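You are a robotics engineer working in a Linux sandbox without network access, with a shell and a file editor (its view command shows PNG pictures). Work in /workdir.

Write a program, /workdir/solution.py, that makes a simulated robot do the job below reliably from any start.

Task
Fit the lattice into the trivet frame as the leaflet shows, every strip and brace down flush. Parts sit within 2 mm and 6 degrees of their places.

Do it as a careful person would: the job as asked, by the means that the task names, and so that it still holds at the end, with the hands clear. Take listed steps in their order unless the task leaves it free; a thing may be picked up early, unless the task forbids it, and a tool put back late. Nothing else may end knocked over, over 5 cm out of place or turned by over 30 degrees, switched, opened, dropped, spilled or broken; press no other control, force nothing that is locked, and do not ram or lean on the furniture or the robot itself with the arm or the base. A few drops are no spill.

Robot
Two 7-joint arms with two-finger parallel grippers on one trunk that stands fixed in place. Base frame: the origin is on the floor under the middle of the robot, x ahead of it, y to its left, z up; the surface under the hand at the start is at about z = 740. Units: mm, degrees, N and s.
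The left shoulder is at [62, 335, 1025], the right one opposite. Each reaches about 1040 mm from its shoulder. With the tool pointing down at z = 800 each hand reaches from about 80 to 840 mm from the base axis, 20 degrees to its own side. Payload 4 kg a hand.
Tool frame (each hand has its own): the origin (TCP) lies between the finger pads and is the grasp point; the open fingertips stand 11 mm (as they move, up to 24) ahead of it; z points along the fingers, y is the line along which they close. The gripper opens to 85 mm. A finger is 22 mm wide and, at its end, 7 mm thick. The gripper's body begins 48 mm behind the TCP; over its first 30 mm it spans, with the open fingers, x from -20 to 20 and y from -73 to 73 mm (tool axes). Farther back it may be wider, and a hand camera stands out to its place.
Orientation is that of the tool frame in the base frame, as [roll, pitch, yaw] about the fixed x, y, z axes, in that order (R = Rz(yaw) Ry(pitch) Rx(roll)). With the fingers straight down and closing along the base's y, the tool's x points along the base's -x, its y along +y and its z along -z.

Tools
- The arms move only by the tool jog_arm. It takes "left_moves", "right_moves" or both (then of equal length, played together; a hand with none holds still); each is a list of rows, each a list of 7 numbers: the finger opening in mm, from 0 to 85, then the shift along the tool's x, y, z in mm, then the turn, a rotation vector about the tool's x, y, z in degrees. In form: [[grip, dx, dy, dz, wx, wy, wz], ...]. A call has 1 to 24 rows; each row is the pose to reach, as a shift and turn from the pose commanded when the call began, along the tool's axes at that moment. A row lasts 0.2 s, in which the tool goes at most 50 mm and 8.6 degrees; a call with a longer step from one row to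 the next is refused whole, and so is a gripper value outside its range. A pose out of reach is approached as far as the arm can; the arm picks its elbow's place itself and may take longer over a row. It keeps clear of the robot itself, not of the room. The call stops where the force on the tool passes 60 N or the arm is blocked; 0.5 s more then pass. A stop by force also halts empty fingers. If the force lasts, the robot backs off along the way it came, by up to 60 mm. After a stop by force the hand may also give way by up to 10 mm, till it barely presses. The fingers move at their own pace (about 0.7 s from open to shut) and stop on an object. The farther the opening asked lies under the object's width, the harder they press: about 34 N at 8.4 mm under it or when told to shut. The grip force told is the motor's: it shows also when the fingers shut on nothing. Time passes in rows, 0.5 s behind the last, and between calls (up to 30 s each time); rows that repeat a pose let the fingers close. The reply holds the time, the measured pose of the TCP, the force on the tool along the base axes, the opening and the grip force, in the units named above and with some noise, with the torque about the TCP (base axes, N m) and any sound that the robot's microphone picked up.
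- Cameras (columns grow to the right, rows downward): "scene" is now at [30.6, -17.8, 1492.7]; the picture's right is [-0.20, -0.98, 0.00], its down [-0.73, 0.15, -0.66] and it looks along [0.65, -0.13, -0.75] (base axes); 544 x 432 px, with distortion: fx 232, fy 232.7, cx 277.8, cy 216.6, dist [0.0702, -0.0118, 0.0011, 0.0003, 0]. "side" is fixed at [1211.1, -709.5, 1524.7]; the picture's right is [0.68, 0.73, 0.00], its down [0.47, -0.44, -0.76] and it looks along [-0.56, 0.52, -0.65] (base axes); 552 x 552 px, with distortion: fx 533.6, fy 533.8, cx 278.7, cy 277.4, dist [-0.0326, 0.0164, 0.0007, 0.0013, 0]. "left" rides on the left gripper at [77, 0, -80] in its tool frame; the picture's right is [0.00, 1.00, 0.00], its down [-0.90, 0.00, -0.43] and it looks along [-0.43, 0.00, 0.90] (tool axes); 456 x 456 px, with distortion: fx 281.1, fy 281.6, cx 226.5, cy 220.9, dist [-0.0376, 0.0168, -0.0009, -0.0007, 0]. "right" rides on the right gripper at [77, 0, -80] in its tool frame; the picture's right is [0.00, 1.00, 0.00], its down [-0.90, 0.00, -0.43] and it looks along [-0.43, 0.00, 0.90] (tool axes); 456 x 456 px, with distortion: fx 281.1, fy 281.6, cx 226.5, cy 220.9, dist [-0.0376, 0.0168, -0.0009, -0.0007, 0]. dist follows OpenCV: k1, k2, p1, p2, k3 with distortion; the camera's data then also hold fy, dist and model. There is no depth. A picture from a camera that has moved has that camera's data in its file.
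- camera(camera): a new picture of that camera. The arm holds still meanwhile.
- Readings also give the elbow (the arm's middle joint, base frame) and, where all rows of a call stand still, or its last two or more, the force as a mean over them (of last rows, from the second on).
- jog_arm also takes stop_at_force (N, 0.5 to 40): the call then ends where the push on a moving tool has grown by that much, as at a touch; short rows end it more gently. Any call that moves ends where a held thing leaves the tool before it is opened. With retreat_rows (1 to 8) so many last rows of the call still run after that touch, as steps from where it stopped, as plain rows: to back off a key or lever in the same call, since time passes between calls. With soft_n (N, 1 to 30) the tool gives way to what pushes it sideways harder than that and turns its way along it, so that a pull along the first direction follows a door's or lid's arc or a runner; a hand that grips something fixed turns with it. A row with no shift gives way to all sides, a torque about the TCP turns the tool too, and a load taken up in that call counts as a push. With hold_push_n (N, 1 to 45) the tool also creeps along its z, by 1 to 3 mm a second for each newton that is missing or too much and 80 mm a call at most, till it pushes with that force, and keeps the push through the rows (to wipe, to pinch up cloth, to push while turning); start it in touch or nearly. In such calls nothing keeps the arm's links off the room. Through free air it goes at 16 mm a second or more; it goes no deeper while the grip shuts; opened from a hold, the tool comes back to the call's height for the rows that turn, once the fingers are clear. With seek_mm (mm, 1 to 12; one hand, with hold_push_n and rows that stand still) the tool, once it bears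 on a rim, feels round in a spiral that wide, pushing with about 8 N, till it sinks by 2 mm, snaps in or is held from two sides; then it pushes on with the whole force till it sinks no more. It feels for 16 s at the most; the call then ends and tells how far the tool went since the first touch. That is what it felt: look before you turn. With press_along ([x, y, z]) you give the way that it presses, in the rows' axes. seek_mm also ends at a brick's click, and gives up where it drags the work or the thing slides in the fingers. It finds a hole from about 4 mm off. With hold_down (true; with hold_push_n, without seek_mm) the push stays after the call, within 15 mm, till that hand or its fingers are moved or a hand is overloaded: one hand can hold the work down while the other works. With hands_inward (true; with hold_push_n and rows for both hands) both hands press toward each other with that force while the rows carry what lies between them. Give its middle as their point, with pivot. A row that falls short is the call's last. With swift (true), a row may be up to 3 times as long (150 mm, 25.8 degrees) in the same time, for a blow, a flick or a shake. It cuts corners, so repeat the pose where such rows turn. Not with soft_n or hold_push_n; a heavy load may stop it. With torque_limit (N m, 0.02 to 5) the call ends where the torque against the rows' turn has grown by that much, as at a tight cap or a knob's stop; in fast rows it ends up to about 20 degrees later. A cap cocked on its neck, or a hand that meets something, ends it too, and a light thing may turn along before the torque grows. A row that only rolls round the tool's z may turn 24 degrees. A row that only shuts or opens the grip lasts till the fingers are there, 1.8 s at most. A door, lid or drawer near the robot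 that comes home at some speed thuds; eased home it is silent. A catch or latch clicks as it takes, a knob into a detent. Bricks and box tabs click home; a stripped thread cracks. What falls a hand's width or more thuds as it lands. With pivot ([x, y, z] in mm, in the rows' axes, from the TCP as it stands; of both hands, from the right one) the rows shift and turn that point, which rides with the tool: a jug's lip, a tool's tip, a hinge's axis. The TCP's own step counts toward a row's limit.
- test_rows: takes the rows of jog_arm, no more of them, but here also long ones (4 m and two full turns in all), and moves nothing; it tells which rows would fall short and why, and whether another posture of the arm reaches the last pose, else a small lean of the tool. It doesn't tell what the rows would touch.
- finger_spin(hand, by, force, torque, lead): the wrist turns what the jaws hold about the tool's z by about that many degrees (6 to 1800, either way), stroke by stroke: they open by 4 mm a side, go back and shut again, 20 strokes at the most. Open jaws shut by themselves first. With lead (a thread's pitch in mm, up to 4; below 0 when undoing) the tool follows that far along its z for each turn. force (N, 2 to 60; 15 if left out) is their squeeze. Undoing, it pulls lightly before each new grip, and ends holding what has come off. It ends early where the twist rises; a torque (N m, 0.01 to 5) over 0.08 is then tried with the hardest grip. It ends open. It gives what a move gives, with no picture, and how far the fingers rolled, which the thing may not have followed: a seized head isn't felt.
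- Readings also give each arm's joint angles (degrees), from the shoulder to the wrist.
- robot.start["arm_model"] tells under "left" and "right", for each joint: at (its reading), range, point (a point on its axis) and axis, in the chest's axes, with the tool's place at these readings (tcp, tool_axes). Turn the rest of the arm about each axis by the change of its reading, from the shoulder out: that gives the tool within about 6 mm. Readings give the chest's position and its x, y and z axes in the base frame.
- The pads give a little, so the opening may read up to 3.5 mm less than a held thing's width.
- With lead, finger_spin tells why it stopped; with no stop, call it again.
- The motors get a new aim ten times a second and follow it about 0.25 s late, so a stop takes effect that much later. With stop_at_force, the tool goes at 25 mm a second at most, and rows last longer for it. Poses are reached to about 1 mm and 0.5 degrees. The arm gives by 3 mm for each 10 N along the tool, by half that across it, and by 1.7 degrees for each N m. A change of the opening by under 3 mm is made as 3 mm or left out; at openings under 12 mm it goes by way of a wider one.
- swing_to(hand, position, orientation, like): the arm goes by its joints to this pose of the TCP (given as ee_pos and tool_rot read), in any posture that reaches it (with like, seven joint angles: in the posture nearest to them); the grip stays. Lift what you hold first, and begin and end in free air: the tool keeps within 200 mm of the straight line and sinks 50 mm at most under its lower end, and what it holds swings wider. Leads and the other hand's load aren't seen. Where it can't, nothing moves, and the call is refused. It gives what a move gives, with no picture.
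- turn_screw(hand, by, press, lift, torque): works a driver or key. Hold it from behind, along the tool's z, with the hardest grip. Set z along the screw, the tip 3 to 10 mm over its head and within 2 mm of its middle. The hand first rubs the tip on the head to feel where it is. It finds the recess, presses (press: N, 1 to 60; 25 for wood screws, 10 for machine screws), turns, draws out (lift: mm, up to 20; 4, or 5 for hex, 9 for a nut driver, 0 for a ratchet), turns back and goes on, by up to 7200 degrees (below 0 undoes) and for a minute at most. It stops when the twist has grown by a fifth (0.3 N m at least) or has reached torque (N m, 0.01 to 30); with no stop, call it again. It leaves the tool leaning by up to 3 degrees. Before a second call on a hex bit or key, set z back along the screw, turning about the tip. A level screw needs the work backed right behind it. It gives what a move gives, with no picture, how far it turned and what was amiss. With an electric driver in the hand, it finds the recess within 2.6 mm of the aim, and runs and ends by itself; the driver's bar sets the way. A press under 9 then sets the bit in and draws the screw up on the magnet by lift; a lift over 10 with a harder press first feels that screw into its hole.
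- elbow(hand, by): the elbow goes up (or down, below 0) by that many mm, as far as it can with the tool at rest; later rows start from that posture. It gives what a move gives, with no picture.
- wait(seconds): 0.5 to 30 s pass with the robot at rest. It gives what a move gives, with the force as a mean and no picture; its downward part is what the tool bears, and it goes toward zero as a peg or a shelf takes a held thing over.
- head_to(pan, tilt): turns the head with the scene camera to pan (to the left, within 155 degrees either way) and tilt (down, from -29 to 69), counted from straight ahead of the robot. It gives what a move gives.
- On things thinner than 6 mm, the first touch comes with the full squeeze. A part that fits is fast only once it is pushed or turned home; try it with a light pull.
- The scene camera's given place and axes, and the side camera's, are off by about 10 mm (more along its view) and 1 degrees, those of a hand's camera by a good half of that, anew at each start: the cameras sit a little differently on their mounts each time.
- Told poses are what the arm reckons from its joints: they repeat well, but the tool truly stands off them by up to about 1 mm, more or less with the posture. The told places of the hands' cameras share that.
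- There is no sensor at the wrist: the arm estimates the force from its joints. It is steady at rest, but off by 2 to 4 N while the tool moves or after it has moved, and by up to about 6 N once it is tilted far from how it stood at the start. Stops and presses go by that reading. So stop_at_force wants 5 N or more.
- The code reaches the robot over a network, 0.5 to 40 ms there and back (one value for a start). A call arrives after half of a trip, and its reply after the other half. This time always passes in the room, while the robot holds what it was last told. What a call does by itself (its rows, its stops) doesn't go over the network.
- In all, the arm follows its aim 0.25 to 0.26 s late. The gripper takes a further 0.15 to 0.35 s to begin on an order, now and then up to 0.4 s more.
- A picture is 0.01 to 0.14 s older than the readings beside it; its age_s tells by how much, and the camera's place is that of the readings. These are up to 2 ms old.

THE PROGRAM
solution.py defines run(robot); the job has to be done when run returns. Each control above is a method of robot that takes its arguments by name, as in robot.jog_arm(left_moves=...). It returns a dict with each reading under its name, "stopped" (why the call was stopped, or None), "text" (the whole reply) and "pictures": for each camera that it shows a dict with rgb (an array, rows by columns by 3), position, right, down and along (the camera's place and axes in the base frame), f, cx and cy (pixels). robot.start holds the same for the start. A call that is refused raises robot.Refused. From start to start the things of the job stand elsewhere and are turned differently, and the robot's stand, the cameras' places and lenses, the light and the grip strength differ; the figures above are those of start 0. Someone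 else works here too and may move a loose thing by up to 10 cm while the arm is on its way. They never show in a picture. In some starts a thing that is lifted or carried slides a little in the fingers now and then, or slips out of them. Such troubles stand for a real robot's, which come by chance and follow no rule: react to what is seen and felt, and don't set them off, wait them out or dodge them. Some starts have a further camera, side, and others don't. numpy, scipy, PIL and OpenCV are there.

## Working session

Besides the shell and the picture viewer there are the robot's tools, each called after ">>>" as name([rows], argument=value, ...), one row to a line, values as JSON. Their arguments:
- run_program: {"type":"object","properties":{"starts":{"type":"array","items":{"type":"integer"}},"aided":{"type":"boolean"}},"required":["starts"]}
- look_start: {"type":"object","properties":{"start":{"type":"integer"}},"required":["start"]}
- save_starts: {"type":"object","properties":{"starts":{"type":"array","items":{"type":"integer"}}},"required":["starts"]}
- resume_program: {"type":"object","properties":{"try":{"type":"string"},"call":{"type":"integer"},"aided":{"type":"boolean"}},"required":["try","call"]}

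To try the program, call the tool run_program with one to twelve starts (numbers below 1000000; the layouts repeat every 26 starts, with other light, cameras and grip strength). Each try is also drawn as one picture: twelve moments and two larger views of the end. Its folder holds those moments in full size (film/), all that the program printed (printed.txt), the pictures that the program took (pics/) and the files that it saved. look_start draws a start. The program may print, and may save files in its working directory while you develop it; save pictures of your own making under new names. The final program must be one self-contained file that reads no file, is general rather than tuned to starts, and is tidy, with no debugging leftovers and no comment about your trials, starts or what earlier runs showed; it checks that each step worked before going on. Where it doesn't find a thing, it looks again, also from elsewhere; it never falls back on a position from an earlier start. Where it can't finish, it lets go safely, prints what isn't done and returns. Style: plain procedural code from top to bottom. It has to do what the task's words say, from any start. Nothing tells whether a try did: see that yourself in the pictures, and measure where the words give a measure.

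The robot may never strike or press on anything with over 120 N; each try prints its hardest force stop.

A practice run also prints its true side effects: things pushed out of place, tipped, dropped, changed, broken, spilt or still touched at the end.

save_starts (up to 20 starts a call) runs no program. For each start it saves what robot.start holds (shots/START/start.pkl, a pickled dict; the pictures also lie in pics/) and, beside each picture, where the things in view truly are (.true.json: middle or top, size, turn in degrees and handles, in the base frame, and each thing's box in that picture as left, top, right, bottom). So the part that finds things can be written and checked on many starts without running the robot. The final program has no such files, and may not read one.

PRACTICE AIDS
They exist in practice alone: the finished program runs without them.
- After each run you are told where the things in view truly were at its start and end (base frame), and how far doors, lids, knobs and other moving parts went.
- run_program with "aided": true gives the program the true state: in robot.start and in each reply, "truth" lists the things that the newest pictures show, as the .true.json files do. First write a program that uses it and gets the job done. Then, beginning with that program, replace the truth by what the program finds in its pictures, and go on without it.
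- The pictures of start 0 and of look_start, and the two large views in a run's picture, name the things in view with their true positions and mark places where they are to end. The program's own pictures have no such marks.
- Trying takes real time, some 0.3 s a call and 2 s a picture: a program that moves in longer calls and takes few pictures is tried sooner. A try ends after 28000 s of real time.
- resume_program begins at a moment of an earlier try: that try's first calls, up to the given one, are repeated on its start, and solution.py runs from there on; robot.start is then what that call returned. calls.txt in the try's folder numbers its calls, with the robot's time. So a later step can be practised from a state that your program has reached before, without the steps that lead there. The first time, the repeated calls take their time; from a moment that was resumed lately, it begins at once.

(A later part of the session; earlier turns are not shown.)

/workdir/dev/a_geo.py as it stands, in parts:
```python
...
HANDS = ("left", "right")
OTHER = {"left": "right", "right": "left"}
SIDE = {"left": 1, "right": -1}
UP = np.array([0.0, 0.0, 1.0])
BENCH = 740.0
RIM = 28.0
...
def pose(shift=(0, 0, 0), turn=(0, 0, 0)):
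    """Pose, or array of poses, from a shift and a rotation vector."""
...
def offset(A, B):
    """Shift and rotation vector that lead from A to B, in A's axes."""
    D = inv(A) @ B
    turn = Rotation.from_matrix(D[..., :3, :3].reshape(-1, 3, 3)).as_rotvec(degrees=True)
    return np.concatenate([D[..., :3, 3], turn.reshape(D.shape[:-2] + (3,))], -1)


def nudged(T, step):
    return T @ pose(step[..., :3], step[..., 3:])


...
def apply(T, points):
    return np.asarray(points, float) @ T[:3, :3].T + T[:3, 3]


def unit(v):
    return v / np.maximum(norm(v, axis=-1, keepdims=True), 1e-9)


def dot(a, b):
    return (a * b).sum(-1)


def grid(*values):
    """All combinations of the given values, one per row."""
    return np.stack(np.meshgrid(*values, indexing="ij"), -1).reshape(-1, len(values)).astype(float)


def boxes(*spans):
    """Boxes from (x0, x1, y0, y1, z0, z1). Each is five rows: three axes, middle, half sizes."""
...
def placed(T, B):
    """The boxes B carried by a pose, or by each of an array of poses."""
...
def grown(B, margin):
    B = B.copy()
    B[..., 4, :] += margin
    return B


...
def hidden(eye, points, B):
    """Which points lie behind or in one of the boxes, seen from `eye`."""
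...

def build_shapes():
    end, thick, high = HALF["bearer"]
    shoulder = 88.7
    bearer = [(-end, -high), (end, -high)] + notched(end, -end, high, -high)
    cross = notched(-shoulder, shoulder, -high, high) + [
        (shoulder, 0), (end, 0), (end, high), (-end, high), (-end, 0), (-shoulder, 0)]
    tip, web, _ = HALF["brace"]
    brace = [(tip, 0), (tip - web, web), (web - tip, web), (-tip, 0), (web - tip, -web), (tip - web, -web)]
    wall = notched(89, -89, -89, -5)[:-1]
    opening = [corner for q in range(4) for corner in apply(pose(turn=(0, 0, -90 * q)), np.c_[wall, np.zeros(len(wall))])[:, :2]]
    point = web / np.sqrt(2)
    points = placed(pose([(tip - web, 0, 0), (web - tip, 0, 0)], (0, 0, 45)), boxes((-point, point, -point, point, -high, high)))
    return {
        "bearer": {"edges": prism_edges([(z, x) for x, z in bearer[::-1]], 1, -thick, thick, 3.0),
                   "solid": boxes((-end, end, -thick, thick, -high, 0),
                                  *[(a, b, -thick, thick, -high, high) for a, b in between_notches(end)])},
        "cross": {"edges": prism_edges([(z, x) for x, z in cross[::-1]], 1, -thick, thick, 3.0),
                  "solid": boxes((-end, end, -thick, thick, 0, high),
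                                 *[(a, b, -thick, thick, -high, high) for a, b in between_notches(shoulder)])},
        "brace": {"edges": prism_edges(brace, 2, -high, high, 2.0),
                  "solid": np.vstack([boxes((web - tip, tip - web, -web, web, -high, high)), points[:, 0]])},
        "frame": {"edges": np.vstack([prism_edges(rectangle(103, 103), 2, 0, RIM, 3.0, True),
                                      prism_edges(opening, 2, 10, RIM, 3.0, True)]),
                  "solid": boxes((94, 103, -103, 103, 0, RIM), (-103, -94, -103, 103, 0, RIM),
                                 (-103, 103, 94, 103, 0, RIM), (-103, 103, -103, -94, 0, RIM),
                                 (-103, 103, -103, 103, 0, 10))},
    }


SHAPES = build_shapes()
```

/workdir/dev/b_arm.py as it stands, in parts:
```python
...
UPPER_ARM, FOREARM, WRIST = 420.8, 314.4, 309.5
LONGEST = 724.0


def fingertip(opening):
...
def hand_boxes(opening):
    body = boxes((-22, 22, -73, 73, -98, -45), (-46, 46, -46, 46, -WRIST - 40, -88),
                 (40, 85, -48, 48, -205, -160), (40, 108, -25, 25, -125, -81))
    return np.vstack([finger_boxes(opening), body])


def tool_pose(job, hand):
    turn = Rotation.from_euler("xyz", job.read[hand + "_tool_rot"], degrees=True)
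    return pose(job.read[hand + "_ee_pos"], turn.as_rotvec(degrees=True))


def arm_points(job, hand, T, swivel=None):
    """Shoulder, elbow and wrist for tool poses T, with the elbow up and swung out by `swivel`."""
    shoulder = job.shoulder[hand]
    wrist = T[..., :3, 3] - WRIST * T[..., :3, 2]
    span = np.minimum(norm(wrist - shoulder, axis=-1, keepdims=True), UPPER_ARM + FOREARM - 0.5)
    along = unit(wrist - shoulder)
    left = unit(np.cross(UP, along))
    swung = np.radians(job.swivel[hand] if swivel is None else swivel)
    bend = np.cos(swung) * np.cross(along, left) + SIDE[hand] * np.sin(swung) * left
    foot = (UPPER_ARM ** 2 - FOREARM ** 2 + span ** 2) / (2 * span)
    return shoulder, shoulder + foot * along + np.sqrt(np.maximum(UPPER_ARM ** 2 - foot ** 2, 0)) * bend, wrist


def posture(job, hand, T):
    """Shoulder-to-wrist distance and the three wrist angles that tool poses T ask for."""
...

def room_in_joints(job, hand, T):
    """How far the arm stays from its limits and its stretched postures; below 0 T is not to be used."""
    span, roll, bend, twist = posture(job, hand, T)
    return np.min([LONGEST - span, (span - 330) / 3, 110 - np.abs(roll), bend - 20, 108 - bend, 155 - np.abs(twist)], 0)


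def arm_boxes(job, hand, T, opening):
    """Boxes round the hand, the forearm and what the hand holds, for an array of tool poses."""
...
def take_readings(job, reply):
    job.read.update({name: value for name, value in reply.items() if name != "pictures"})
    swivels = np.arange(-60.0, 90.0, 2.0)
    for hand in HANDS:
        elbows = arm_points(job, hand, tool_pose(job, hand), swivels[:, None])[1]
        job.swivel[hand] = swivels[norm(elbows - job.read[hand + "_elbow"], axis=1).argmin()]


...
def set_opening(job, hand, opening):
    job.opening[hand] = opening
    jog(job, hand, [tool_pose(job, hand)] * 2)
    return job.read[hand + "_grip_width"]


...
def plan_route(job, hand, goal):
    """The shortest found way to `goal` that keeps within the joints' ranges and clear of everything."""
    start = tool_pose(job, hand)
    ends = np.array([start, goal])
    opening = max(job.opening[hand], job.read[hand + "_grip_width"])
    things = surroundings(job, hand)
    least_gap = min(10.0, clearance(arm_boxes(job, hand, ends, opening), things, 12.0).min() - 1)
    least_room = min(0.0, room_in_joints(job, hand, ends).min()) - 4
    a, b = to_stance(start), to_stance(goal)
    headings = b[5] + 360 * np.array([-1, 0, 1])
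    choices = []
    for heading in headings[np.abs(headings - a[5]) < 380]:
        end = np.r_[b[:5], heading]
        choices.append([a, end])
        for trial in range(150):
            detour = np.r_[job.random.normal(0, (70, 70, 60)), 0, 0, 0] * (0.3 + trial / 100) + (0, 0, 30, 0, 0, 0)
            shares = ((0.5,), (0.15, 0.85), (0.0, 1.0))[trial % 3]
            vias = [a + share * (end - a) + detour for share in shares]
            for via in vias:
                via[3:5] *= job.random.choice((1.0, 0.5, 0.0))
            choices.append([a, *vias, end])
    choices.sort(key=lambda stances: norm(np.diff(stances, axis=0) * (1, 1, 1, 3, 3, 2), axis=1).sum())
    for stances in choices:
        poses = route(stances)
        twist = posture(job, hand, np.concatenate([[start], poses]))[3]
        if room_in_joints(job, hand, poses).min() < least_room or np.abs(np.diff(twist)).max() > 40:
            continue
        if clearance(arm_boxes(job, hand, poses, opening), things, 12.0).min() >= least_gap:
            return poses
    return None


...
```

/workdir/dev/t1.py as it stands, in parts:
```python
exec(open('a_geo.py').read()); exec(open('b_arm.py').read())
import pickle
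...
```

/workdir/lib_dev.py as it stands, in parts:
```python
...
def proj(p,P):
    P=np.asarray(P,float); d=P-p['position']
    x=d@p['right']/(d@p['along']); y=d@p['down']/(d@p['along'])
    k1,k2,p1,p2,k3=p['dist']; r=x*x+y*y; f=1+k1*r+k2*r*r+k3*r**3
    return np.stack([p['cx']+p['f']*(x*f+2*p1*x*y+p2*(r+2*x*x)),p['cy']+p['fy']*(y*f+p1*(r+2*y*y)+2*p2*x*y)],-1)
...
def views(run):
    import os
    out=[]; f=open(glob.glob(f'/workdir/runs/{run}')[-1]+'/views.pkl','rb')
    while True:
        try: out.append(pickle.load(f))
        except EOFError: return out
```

View /workdir/v.png

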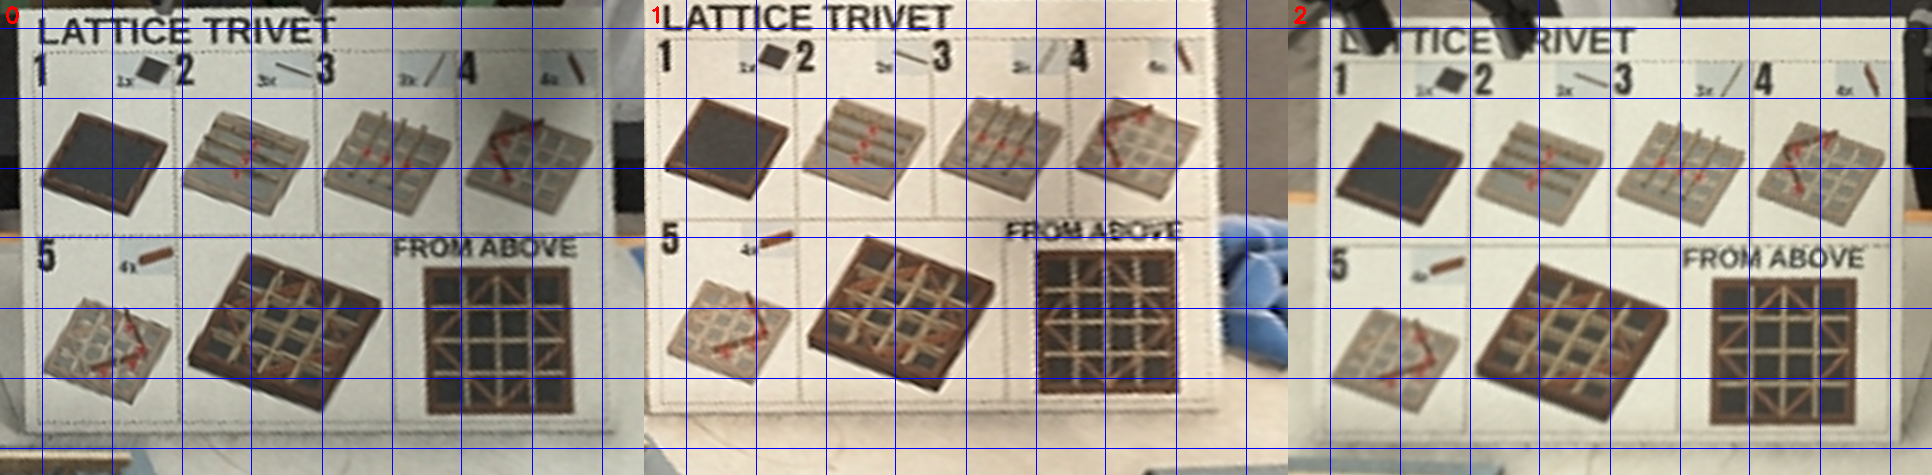

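View /workdir/v2.png

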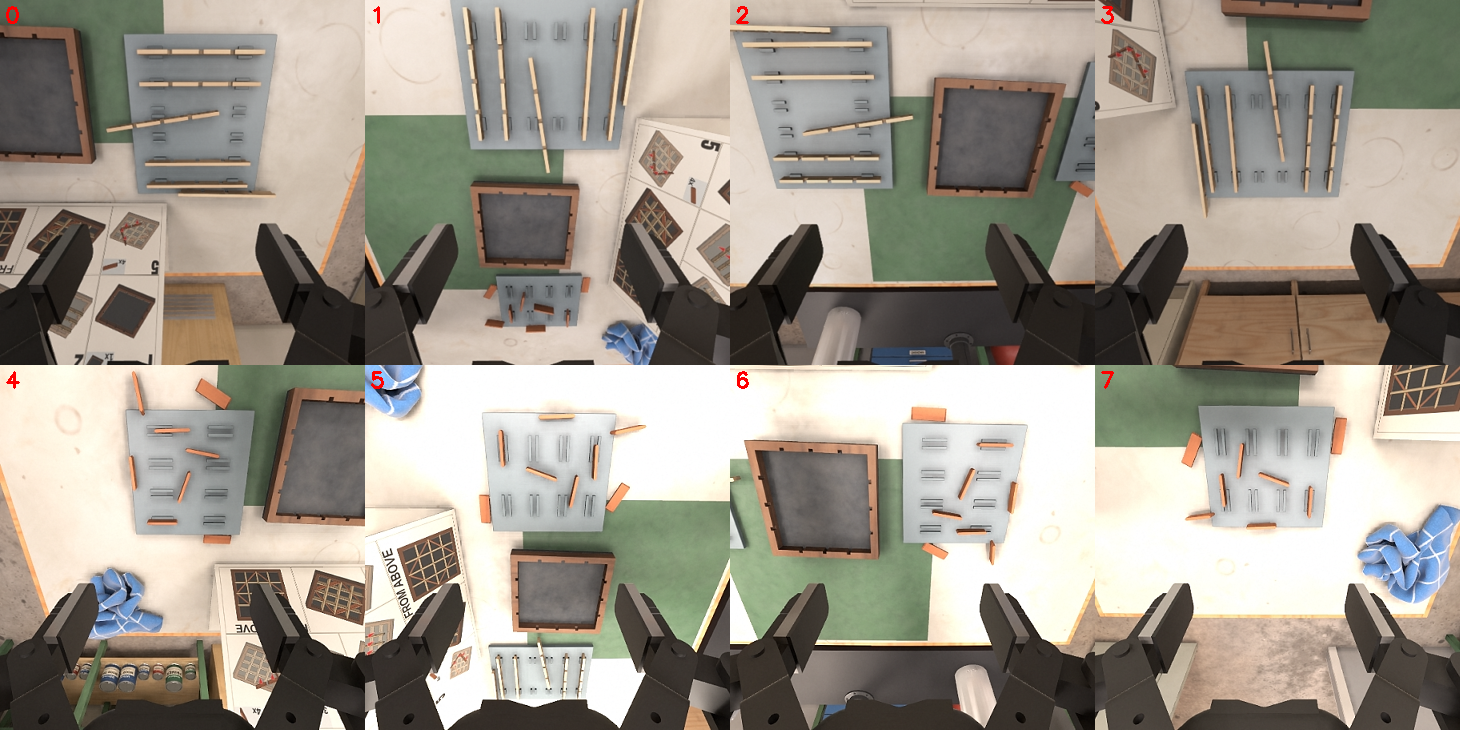

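```bash
cd /workdir/dev; python3 - <<'E'
s=open('b_arm.py').read()
s=s.replace('''def arm_points(job, hand, T, swivel=None):
    """Shoulder, elbow and wrist for tool poses T, with the elbow up and swung out by `swivel`."""''','''def arm_points(job, hand, T):
    """Shoulder, elbow and wrist for tool poses T, with the elbow up and swung out a little."""''')
s=s.replace('''    swung = np.radians(job.swivel[hand] if swivel is None else swivel)
    bend = np.cos(swung) * np.cross(along, left) + SIDE[hand] * np.sin(swung) * left
''','''    bend = np.cos(SWIVEL) * np.cross(along, left) + SIDE[hand] * np.sin(SWIVEL) * left
''')
s=s.replace("LONGEST = 724.0\n","LONGEST = 724.0\nSWIVEL = np.radians(20.0)\n")
s=s.replace('''    swivels = np.arange(-60.0, 90.0, 2.0)
    for hand in HANDS:
        elbows = arm_points(job, hand, tool_pose(job, hand), swivels[:, None])[1]
        job.swivel[hand] = swivels[norm(elbows - job.read[hand + "_elbow"], axis=1).argmin()]
''','')
s=s.replace('''def room_in_joints(job, hand, T):''','''def room_in_joints(job, hand, T, most_twist=152.0):''').replace("155 - np.abs(twist)], 0)","most_twist - np.abs(twist)], 0)")
s=s.replace("least_room = min(0.0, room_in_joints(job, hand, ends).min()) - 4\n","least_room = min(0.0, room_in_joints(job, hand, ends, 360).min()) - 4\n    wound = SIDE[hand] * job.read[hand + \"_joint angles\"][6]\n")
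s=s.replace('''        twist = posture(job, hand, np.concatenate([[start], poses]))[3]
        if room_in_joints(job, hand, poses).min() < least_room or np.abs(np.diff(twist)).max() > 40:
            continue
''','''        twist = np.unwrap(np.r_[wound, posture(job, hand, poses)[3]], period=360)
        if abs(twist[-1]) > 175 or np.abs(twist).max() > max(165, abs(twist[1]) + 3):
            continue
        if room_in_joints(job, hand, poses, 360).min() < least_room:
            continue
''')
open('b_arm.py','w').write(s)
s=open('a_geo.py').read()
s=s.replace('''                                 (-103, 103, -103, 103, 0, 10))},
''','''                                 (-103, 103, -103, 103, 0, 10))},
        "leaflet": {"solid": np.vstack([placed(LEAFLET_FACE, boxes((-210, 210, 0, 297, -5, 0))),
                                        placed(LEAFLET_FACE, boxes((-130, 130, 0, 150, -90, 0))),
                                        boxes((-195, -60, -210, 210, 0, 180))])},
''')
s=s.replace('''def build_shapes():''','''# The leaflet's origin is the middle of its lower edge and it faces along x; its sheet leans back.
LEAFLET_FACE = pose(turn=(0, 62, 0)) @ pose(turn=(0, 0, 90))


def build_shapes():''')
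open('a_geo.py','w').write(s)
E
cat > c_vis.py <<'E'


# ---------------------------------------------------------------- pictures and edge fitting

def look(job, hand):
    """A new picture from a hand's camera, with all that is needed to measure in it."""
    picture = job.robot.camera(camera=hand)["pictures"][hand]
    axes = np.stack([picture["right"], picture["down"], picture["along"]], 1)
    other = OTHER[hand]
    tool = tool_pose(job, hand)
    return Thing(hand=hand, picture=picture, tool=tool,
                 told=pose(picture["position"], Rotation.from_matrix(axes).as_rotvec(degrees=True)),
                 image=cv2.GaussianBlur(picture["rgb"].astype(np.float32), (0, 0), 0.7),
                 fingers=placed(tool, hand_boxes(job.read[hand + "_grip_width"])[:7]),
                 other_arm=arm_boxes(job, other, tool_pose(job, other), job.read[other + "_grip_width"]))


def camera_pose(job, view):
    return view.told @ job.mount[view.hand]


def pixels(view, Q):
    """Pixels of points that are given in the camera's axes."""
    p = view.picture
    depth = np.maximum(Q[..., 2], 1e-3)
    x, y = Q[..., 0] / depth, Q[..., 1] / depth
    k1, k2, p1, p2, k3 = (float(k) for k in p["dist"])
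    r = np.minimum(x * x + y * y, 2.0)
    stretch = 1 + r * (k1 + r * (k2 + r * k3))
    return np.stack([p["cx"] + p["f"] * (x * stretch + 2 * p1 * x * y + p2 * (r + 2 * x * x)),
                     p["cy"] + p["fy"] * (y * stretch + 2 * p2 * x * y + p1 * (r + 2 * y * y))], -1)


def in_sight(job, view, points, blockers=None, border=3):
    """Pixels of base-frame points, and which of the points the view shows."""
    camera = camera_pose(job, view)
    at = pixels(view, apply(inv(camera), points))
    shown = ((at > border) & (at < np.array(view.image.shape[1::-1]) - 1 - border)).all(-1)
    B = [grown(view.fingers, job.mount_doubt), grown(view.other_arm, job.mount_doubt)]
    if job.leaflet is not None:
        B.append(placed(job.leaflet, SHAPES["leaflet"]["solid"]))
    if blockers is not None:
        B.append(blockers)
    shown[shown] = ~hidden(camera[:3, 3], points[shown], np.vstack(B))
    return at, shown


def sample(image, at):
    """The image's values at an array of pixels."""
    flat = at.reshape(-1, 2).astype(np.float32)
    padded = np.resize(flat, (len(flat) // 512 + 1, 512, 2))
    values = cv2.remap(image, padded, None, cv2.INTER_LINEAR, borderMode=cv2.BORDER_REPLICATE)
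    return values.reshape((-1,) + image.shape[2:])[:len(flat)].reshape(at.shape[:-1] + image.shape[2:])


def seen_edges(job, view, shape, T, blockers=None):
    """The edge samples of a shape at T that the view shows as clean steps."""
    edges = shape["edges"]
    camera = camera_pose(job, view)
    sight = apply(inv(T), camera[:3, 3]) - edges[:, :3]
    distance = norm(sight, axis=1)
    facing = np.stack([dot(sight, edges[:, 6:9]), dot(sight, edges[:, 9:12])], 1) / distance[:, None]
    width = facing * edges[:, 12:14] * view.picture["f"] / distance[:, None]
    clean = (width.max(1) > 2.0) & (norm(np.cross(sight, edges[:, 3:6]), axis=1) > 0.25 * distance)
    edges, width = edges[clean], width[clean]
    B = placed(T, grown(shape["solid"], -0.2))
    points = apply(T, edges[:, :3])
    shown = in_sight(job, view, points, B if blockers is None else np.vstack([B, blockers]))[1]
    edges, width = edges[shown], width[shown].min(1)
    return Thing(view=view, eye=inv(camera), points=edges[:, :3], along=edges[:, 3:6],
                 outward=edges[:, 6:9] + edges[:, 9:12], outline=width < 1.5,
                 weight=np.where((width > 0.3) & (width < 3.0), 0.25, 1.0))


def edge_geometry(seen, T):
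    """Pixels, outward normals and pixel shifts per unit of pose change for seen edge samples."""
    M = seen.eye @ T
    at = pixels(seen.view, apply(M, seen.points))
    shifts = np.stack([pixels(seen.view, apply(M, seen.points + 0.1 * axis)) - at for axis in np.eye(3)], -1) * 10
    tangent = unit((shifts @ seen.along[..., None])[..., 0])
    normal = tangent[:, ::-1] * (1, -1)
    normal *= np.where(dot(normal, (shifts @ seen.outward[..., None])[..., 0]) < 0, -1, 1)[:, None]
    per_mm = (normal[:, None] @ shifts)[:, 0]
    return at, normal, np.hstack([per_mm, np.radians(np.cross(seen.points, per_mm))])


def across(image, at, normal, steps):
    """The image along each normal, averaged a little along the edge."""
    middle = at[:, None] + normal[:, None] * steps[:, None]
    tangent = normal[:, None, ::-1] * (1, -1)
    return sum(sample(image, middle + k * tangent) for k in (-1, 0, 1)) / 3


def step_strength(profile, span):
    """How much of an edge there is, from 0 to 1, between samples that lie `span` apart."""
    logs = np.log(profile[..., :3] + 25)
    change = norm(logs[:, span:] - logs[:, :-span], axis=-1)
    return change / (change + 0.15)


def search_pose(job, views, shape, T, spread, blockers=None):
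    """The pose near T, within about `spread`, at which the shape's edges best meet the pictures'."""
    spread = np.array(spread, float)
    gains, slopes = [], []
    steps = np.arange(-30.0, 31.0)
    for view in views:
        seen = seen_edges(job, view, shape, T, blockers)
        if len(seen.points) > 5:
            some = np.linspace(0, len(seen.points) - 1, min(len(seen.points), 900 // len(views))).astype(int)
            at, normal, slope = (values[some] for values in edge_geometry(seen, T))
            gains.append(step_strength(across(view.image, at, normal, np.r_[-31, steps, 31]), 2))
            slopes.append(slope)
    if not gains:
        return T
    gain, slope = np.vstack(gains), np.vstack(slopes)
    gain[:, [0, -1]] = 0.2
    rows = np.arange(len(gain)) * len(steps)
    middle, scatter = np.zeros(6), np.diag(spread ** 2)
    for _ in range(8):
        tries = job.random.multivariate_normal(middle, scatter, 400)
        blur = max(0.3, 0.25 * np.std((tries - middle) @ slope.T))
        smooth = cv2.GaussianBlur(gain, (2 * int(3 * blur) + 3, 1), blur).ravel()
        index = np.clip(tries @ slope.T + 30.5, 0, 60).astype(int)
        scores = smooth[index + rows].mean(1) - 0.002 * ((tries / spread) ** 2).sum(1)
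        best = tries[np.argsort(-scores)[:25]]
        middle, scatter = best.mean(0), 1.3 * np.cov(best.T) + 0.05 * scatter
    return nudged(T, middle)


def edge_offsets(seen, T, reach):
    """How far, in pixels, the picture's edge lies from each sample; with its contrast and the pose's slopes."""
    at, normal, slope = edge_geometry(seen, T)
    steps = np.arange(-reach - 1, reach + 1.1, 0.5)
    profile = across(seen.view.image, at, normal, steps)
    change = norm(profile[:, 2:] - profile[:, :-2], axis=-1)
    before, here, after, steps = change[:, :-2], change[:, 1:-1], change[:, 2:], steps[2:-2]
    peaks = np.where((here >= before) & (here > after), here, 0) * np.exp(-0.5 * (steps / reach) ** 2)
    pick = np.arange(len(at)), peaks.argmax(1)
    fraction = 0.25 * (before - after)[pick] / np.minimum((before - 2 * here + after)[pick], -1e-6)
    contrast = np.where(peaks[pick] > 0, here[pick], 0)
    return steps[pick[1]] + np.clip(fraction, -0.5, 0.5), contrast, slope


def fit_pose(job, views, shape, T, doubt, blockers=None, about=None, reaches=(3, 2, 1.5, 1.5)):
    """Fits a shape's edges to the views, from T on. `doubt` tells how far off `about` (or T) may be."""
    about = T if about is None else about
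    prior = 1 / np.array(doubt, float) ** 2
    seens = [seen_edges(job, view, shape, T, blockers) for view in views]
    seens = [seen for seen in seens if len(seen.points) > 5]
    if not seens:
        return Thing(pose=T, support=0.0, count=0, firmness=np.diag(prior))
    trust = np.concatenate([seen.weight for seen in seens])
    for reach in reaches:
        miss, contrast, slope = (np.concatenate(c) for c in zip(*[edge_offsets(seen, T, reach) for seen in seens]))
        drift, step = offset(about, T), np.zeros(6)
        for _ in range(4):
            left = miss - slope @ step
            weight = trust * contrast ** 2 / (contrast ** 2 + 60) / (1 + (3 * left / reach) ** 2) ** 2
            firmness = slope.T @ (weight[:, None] * slope) + np.diag(prior)
            step = np.linalg.solve(firmness, slope.T @ (weight * miss) - prior * drift)
        T = nudged(T, step)
    good = (np.abs(miss - slope @ step) < 0.8) & (contrast > 5)
    return Thing(pose=T, support=np.average(good, weights=trust), count=len(good), firmness=firmness)


# ---------------------------------------------------------------- finding the large things

AREA = np.array([[330.0, -660.0], [960.0, 660.0]])


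def tint(view, weights):
    """A mix of the logarithms of red, green and blue, for each pixel."""
    return np.log(view.image + 20) @ np.array(weights, np.float32)


def area_points(cell, height):
    x, y = (np.arange(low, high, cell) for low, high in AREA.T)
    return grid(x, y, [height]), (len(x), len(y))


def top_view(job, views, images, height, cell):
    """Mean of the views' images on a level plane over the work area, and where any of them shows it."""
    points, size = area_points(cell, height)
    total, count = np.zeros(len(points), np.float32), np.zeros(len(points), np.float32)
    for view, image in zip(views, images):
        at, shown = in_sight(job, view, points)
        total[shown] += sample(image, at[shown])
        count += shown
    return (total / np.maximum(count, 1)).reshape(size), (count > 0).astype(np.float32).reshape(size)


def find_rectangle(job, values, shown, cell, half, band, turns):
    """Level pose at which a rim of width `band` round a rectangle stands out most in a top view."""
    size = int((norm(half) + 20) / cell)
    around = grid(*[np.arange(-size, size + 1) * cell] * 2, [0])
    best = (-np.inf, None)
    for turn in turns:
        local = apply(pose(turn=(0, 0, -turn)), around)[:, :2].reshape(2 * size + 1, -1, 2)
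        beyond = np.abs(local) - half
        depth = -beyond.max(-1)
        rim = (depth > 0) & (depth < band)
        beside = (depth > -14) & (depth < band + 14) & ~rim
        score = 0
        for side in (beyond[..., 0] > beyond[..., 1], beyond[..., 0] <= beyond[..., 1]):
            means, cover = [], 1
            for region in (rim & side, beside & side):
                kernel = region.astype(np.float32) / region.sum()
                share = cv2.filter2D(shown, -1, kernel, borderType=cv2.BORDER_CONSTANT)
                means.append(cv2.filter2D(values, -1, kernel, borderType=cv2.BORDER_CONSTANT) / (share + 1e-3))
                cover = np.minimum(cover, share)
            score = score + np.sqrt(np.maximum((means[0] - means[1]) * np.clip(2.5 * cover - 0.75, 0, 1), 0)) / 2
        if score.max() ** 2 > best[0]:
            cells = np.array(np.unravel_index(score.argmax(), score.shape))
            best = (score.max() ** 2, pose(np.r_[AREA[0] + cell * cells, job.bench], (0, 0, turn)))
    return best


def find_frame(job, views):
    """Pose of the frame, but for quarter turns, from its reddish rim; None if it isn't in the views."""
    redness = [np.clip(tint(view, (1, -1, 0)), -0.1, 0.45) for view in views]
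    values, shown = top_view(job, views, redness, job.bench + RIM, 4.0)
    score, T = find_rectangle(job, values, shown, 4.0, (103, 103), 14, np.arange(-45, 45, 4))
    if score < 0.06:
        return None
    T = search_pose(job, views, SHAPES["frame"], T, (3, 3, job.mount_doubt, 0.5, 0.5, 1.5))
    fit = fit_pose(job, views, SHAPES["frame"], T, (9, 9, job.mount_doubt, 2, 2, 4))
    return fit if fit.support > 0.6 and fit.count > 200 else None


def solve_mounts(job, views, fits):
    """Sets the cameras' true places on the hands and the frame's pose from fits of the frame in single views."""
    seen = [inv(camera_pose(job, view)) @ fit.pose for view, fit in zip(views, fits)]
    arm_doubt = np.diag(np.array([0.4, 0.4, 0.4, 0.06, 0.06, 0.06]) ** 2)
    weights = [np.linalg.cholesky(inv(inv(fit.firmness) + arm_doubt)).T for fit in fits]
    level = pose(np.r_[fits[0].pose[:2, 3], BENCH], (0, 0, heading(fits[0].pose)))

    def unpack(x):
        return {"left": nudged(np.eye(4), x[:6]), "right": nudged(np.eye(4), x[6:12])}, nudged(level, x[12:])

    def misses(x):
        mount, frame = unpack(x)
        rows = [x[:12] / np.tile((10, 10, 15, 1.5, 1.5, 1.5), 2), x[14:17] / (2.0, 0.05, 0.05)]
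        for view, M, weight in zip(views, seen, weights):
            miss = offset(frame, view.told @ mount[view.hand] @ M)
            rows.append(weight @ miss)
        return np.concatenate(rows)

    solved = least_squares(misses, np.zeros(18), loss="soft_l1", f_scale=2.0)
    job.mount, frame = unpack(solved.x)
    job.bench = frame[2, 3]
    job.frame = pose(frame[:3, 3], (0, 0, heading(frame)))
    return np.abs(solved.fun[15:]).reshape(-1, 6).max(1)


def heading(T):
    return np.degrees(np.arctan2(T[1, 0], T[0, 0]))


def find_leaflet(job, views):
    """Pose of the leaflet, which stands facing the frame, from the dark pictures on its sheet."""
    spots = np.array([(-150, 194, 34, 1.0), (-49, 193, 34, 0.45), (52, 193, 34, 0.45), (153, 193, 34, 0.45),
                      (-148, 58, 34, 0.4), (-21, 72, 54, 1.0), (131, 66, 58, 1.0)])
    sheet = grid(np.arange(-198, 199, 18), np.arange(12, 240, 18), [0])
    inside = spots[:, 2] - norm(sheet[:, None, :2] - spots[:, :2], axis=-1)
    ink = (np.clip(0.5 + inside / 16, 0, 1) * spots[:, 3]).max(1)
    sheet = apply(LEAFLET_FACE, sheet)
    darkness = [cv2.GaussianBlur(-tint(view, (0, 1, 0)), (0, 0), 3.0) for view in views]

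    def stands(rows):
        turn = pose(job.frame[:3, 3], rows[:, 2:] * UP)
        return turn @ pose(np.c_[-rows[:, 0], rows[:, 1], np.zeros(len(rows))])

    def likeness(rows, some):
        T = stands(rows).astype(np.float32)
        points = sheet[some].astype(np.float32) @ T[:, :3, :3].transpose(0, 2, 1) + T[:, None, :3, 3]
        total, count = np.zeros((2,) + points.shape[:2], np.float32)
        for view, dark in zip(views, darkness):
            eye = inv(camera_pose(job, view)).astype(np.float32)
            at = pixels(view, points @ eye[:3, :3].T + eye[:3, 3])
            shown = sample(open_pixels(job, view), at) > 0.99
            total += shown * sample(dark, at)
            count += shown
        weight = np.minimum(count, 2)
        share = weight / (weight.sum(1, keepdims=True) + 1e-3)
        a, b = (v - dot(v, share)[:, None] for v in (total / np.maximum(count, 1), ink[some]))
        match = dot(a * b, share) / np.sqrt((dot(a * a, share) + 0.02) * (dot(b * b, share) + 0.01))
        return match * np.sqrt(np.minimum((count > 0).mean(1) / 0.5, 1))

    rows = grid(np.arange(110, 460, 16), np.arange(-250, 251, 20), np.arange(0, 360, 6))
    scores = np.concatenate([likeness(some, slice(0, None, 3)) for some in np.array_split(rows, 12)])
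    for scale in (1.0, 0.5, 0.25):
        rows = np.repeat(rows[np.argsort(-scores)[:20]], 60, 0)
        rows += job.random.normal(0, scale * np.array([8, 14, 3]), rows.shape)
        scores = likeness(rows, slice(None))
    return (stands(rows)[scores.argmax()] if scores.max() > 0.6 else None), scores.max()


def open_pixels(job, view):
    """1 where the picture shows the room, 0 on its border and where the hand's own fingers are."""
    height, width = view.image.shape[:2]
    p, camera = view.picture, camera_pose(job, view)
    at = grid(np.arange(2, height, 4), np.arange(2, width, 4))
    rays = np.c_[(at[:, 1] - p["cx"]) / p["f"], (at[:, 0] - p["cy"]) / p["fy"], np.ones(len(at))]
    free = ~hidden(camera[:3, 3], apply(camera, 300 * rays), grown(view.fingers, job.mount_doubt + 1))
    free = cv2.resize(free.reshape(len(range(2, height, 4)), -1).astype(np.float32), (width, height))
    free[[0, -1]] = free[:, [0, -1]] = 0
    return free
E
cat > off.py <<'E'
import sys,pickle,time,glob
sys.path.insert(0,'/workdir')
import os; os.chdir('/workdir')
import lib_dev
from lib_dev import sheet
for f in sorted(glob.glob('/workdir/dev/[a-h]_*.py')): exec(compile(open(f).read(),f,'exec'))
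np.set_printoptions(suppress=True,linewidth=200,precision=2)
def log(*a): print(*a)
def blank(read):
    return Thing(robot=None, read=dict(read), frame=None, leaflet=None, boards=[], loose=[], slots=[], bench=BENCH, mount={h:np.eye(4) for h in HANDS}, mount_doubt=10.0,
                held={h: None for h in HANDS}, opening={h: 85.0 for h in HANDS}, random=np.random.default_rng(0),
                shoulder={h: np.array([60.0, 330.0 * SIDE[h], 1025.0]) for h in HANDS})
def replay(job,p):
    job.read=dict(p['state']); job.robot=Thing(camera=lambda camera:{'pictures':{camera:p}})
    v=look(job,p['hand']); v.tag=p.get('tag'); return v
def draw(job,view,items,sc=2,crop=None):
    im=cv2.resize(view.picture['rgb'],None,fx=sc,fy=sc,interpolation=cv2.INTER_CUBIC)
    for it in items:
        shape,T=it[:2]; col=it[2] if len(it)>2 else (0,255,255)
        s=seen_edges(job,view,SHAPES[shape] if isinstance(shape,str) else shape,T)
        if len(s.points)==0: continue
        for u in edge_geometry(s,T)[0]: cv2.circle(im,(int((u[0]+.5)*sc),int((u[1]+.5)*sc)),1 if sc>1.5 else 0,col,-1)
    return im
def drawboxes(job,view,B,im,sc,col=(255,0,255)):
    eye=inv(camera_pose(job,view))
    for b in B:
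        for ax in range(3):
            for s1 in (-1,1):
                for s2 in (-1,1):
                    o=b[3]+s1*b[4,(ax+1)%3]*b[(ax+1)%3]+s2*b[4,(ax+2)%3]*b[(ax+2)%3]
                    Q=apply(eye,o+np.linspace(-1,1,8)[:,None]*b[4,ax]*b[ax]); Q=Q[Q[:,2]>15]
                    if len(Q)>1: cv2.polylines(im,[np.clip((pixels(view,Q)+.5)*sc,-5000,5000).astype(np.int32)],False,col,1)
    return im
E
cat > t3.py <<'E'
exec(open('/workdir/dev/off.py').read())
P=lib_dev.views('006_start14'); job=blank(P[0]['state']); V=[replay(job,p) for p in P]
t=time.time(); F=[find_frame(job,[v]) for v in V]; print(time.time()-t)
for f in F: print(f and (f.pose[:3,3],heading(f.pose),f.support,f.count))
vs=[v for v,f in zip(V,F) if f]; fs=[f for f in F if f]
print(solve_mounts(job,vs,fs),offset(np.eye(4),job.mount['left']),offset(np.eye(4),job.mount['right']),job.frame[:3,3],heading(job.frame))
job.mount_doubt=3
t=time.time(); L,s=find_leaflet(job,V); print(time.time()-t,s,L[:3,3],heading(L))
sheet([drawboxes(job,v,np.vstack([placed(L,SHAPES['leaflet']['solid'][:1]),v.fingers]),draw(job,v,[('frame',job.frame)],1),1) for v in V],4,1,'v.png')
E
python3 t3.py
```

```text
4.2343809604644775
(array([566.39,   2.31, 741.27]), np.float64(-2.1603340747199735), np.float64(0.9965156794425087), 344)
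(array([558.61,   5.16, 742.39]), np.float64(-2.0796471123862927), np.float64(1.0), 278)
(array([560.31,  12.52, 739.69]), np.float64(-2.0625792636096554), np.float64(0.9922248803827751), 538)
None
(array([567.09,   0.97, 729.98]), np.float64(-2.5051824162786227), np.float64(0.9974489795918368), 360)
(array([574.36,   0.16, 720.8 ]), np.float64(-2.450705746621613), np.float64(0.723563696919234), 421)
(array([564.36,  14.6 , 733.3 ]), np.float64(-2.462553441432007), np.float64(0.9631901840490797), 574)
None
[ 0.37  0.73  0.48  1.32 24.56  2.41] [ 2.21  0.97 -0.28  0.56  0.41 -0.01] [ 3.53  0.48 -8.38 -0.4   0.62 -0.34] [564.02   7.19 739.86] -1.9242936856796322
1.7285230159759521 0.7531822663537739 [765.57  31.6  739.86] 179.6848925019744
```

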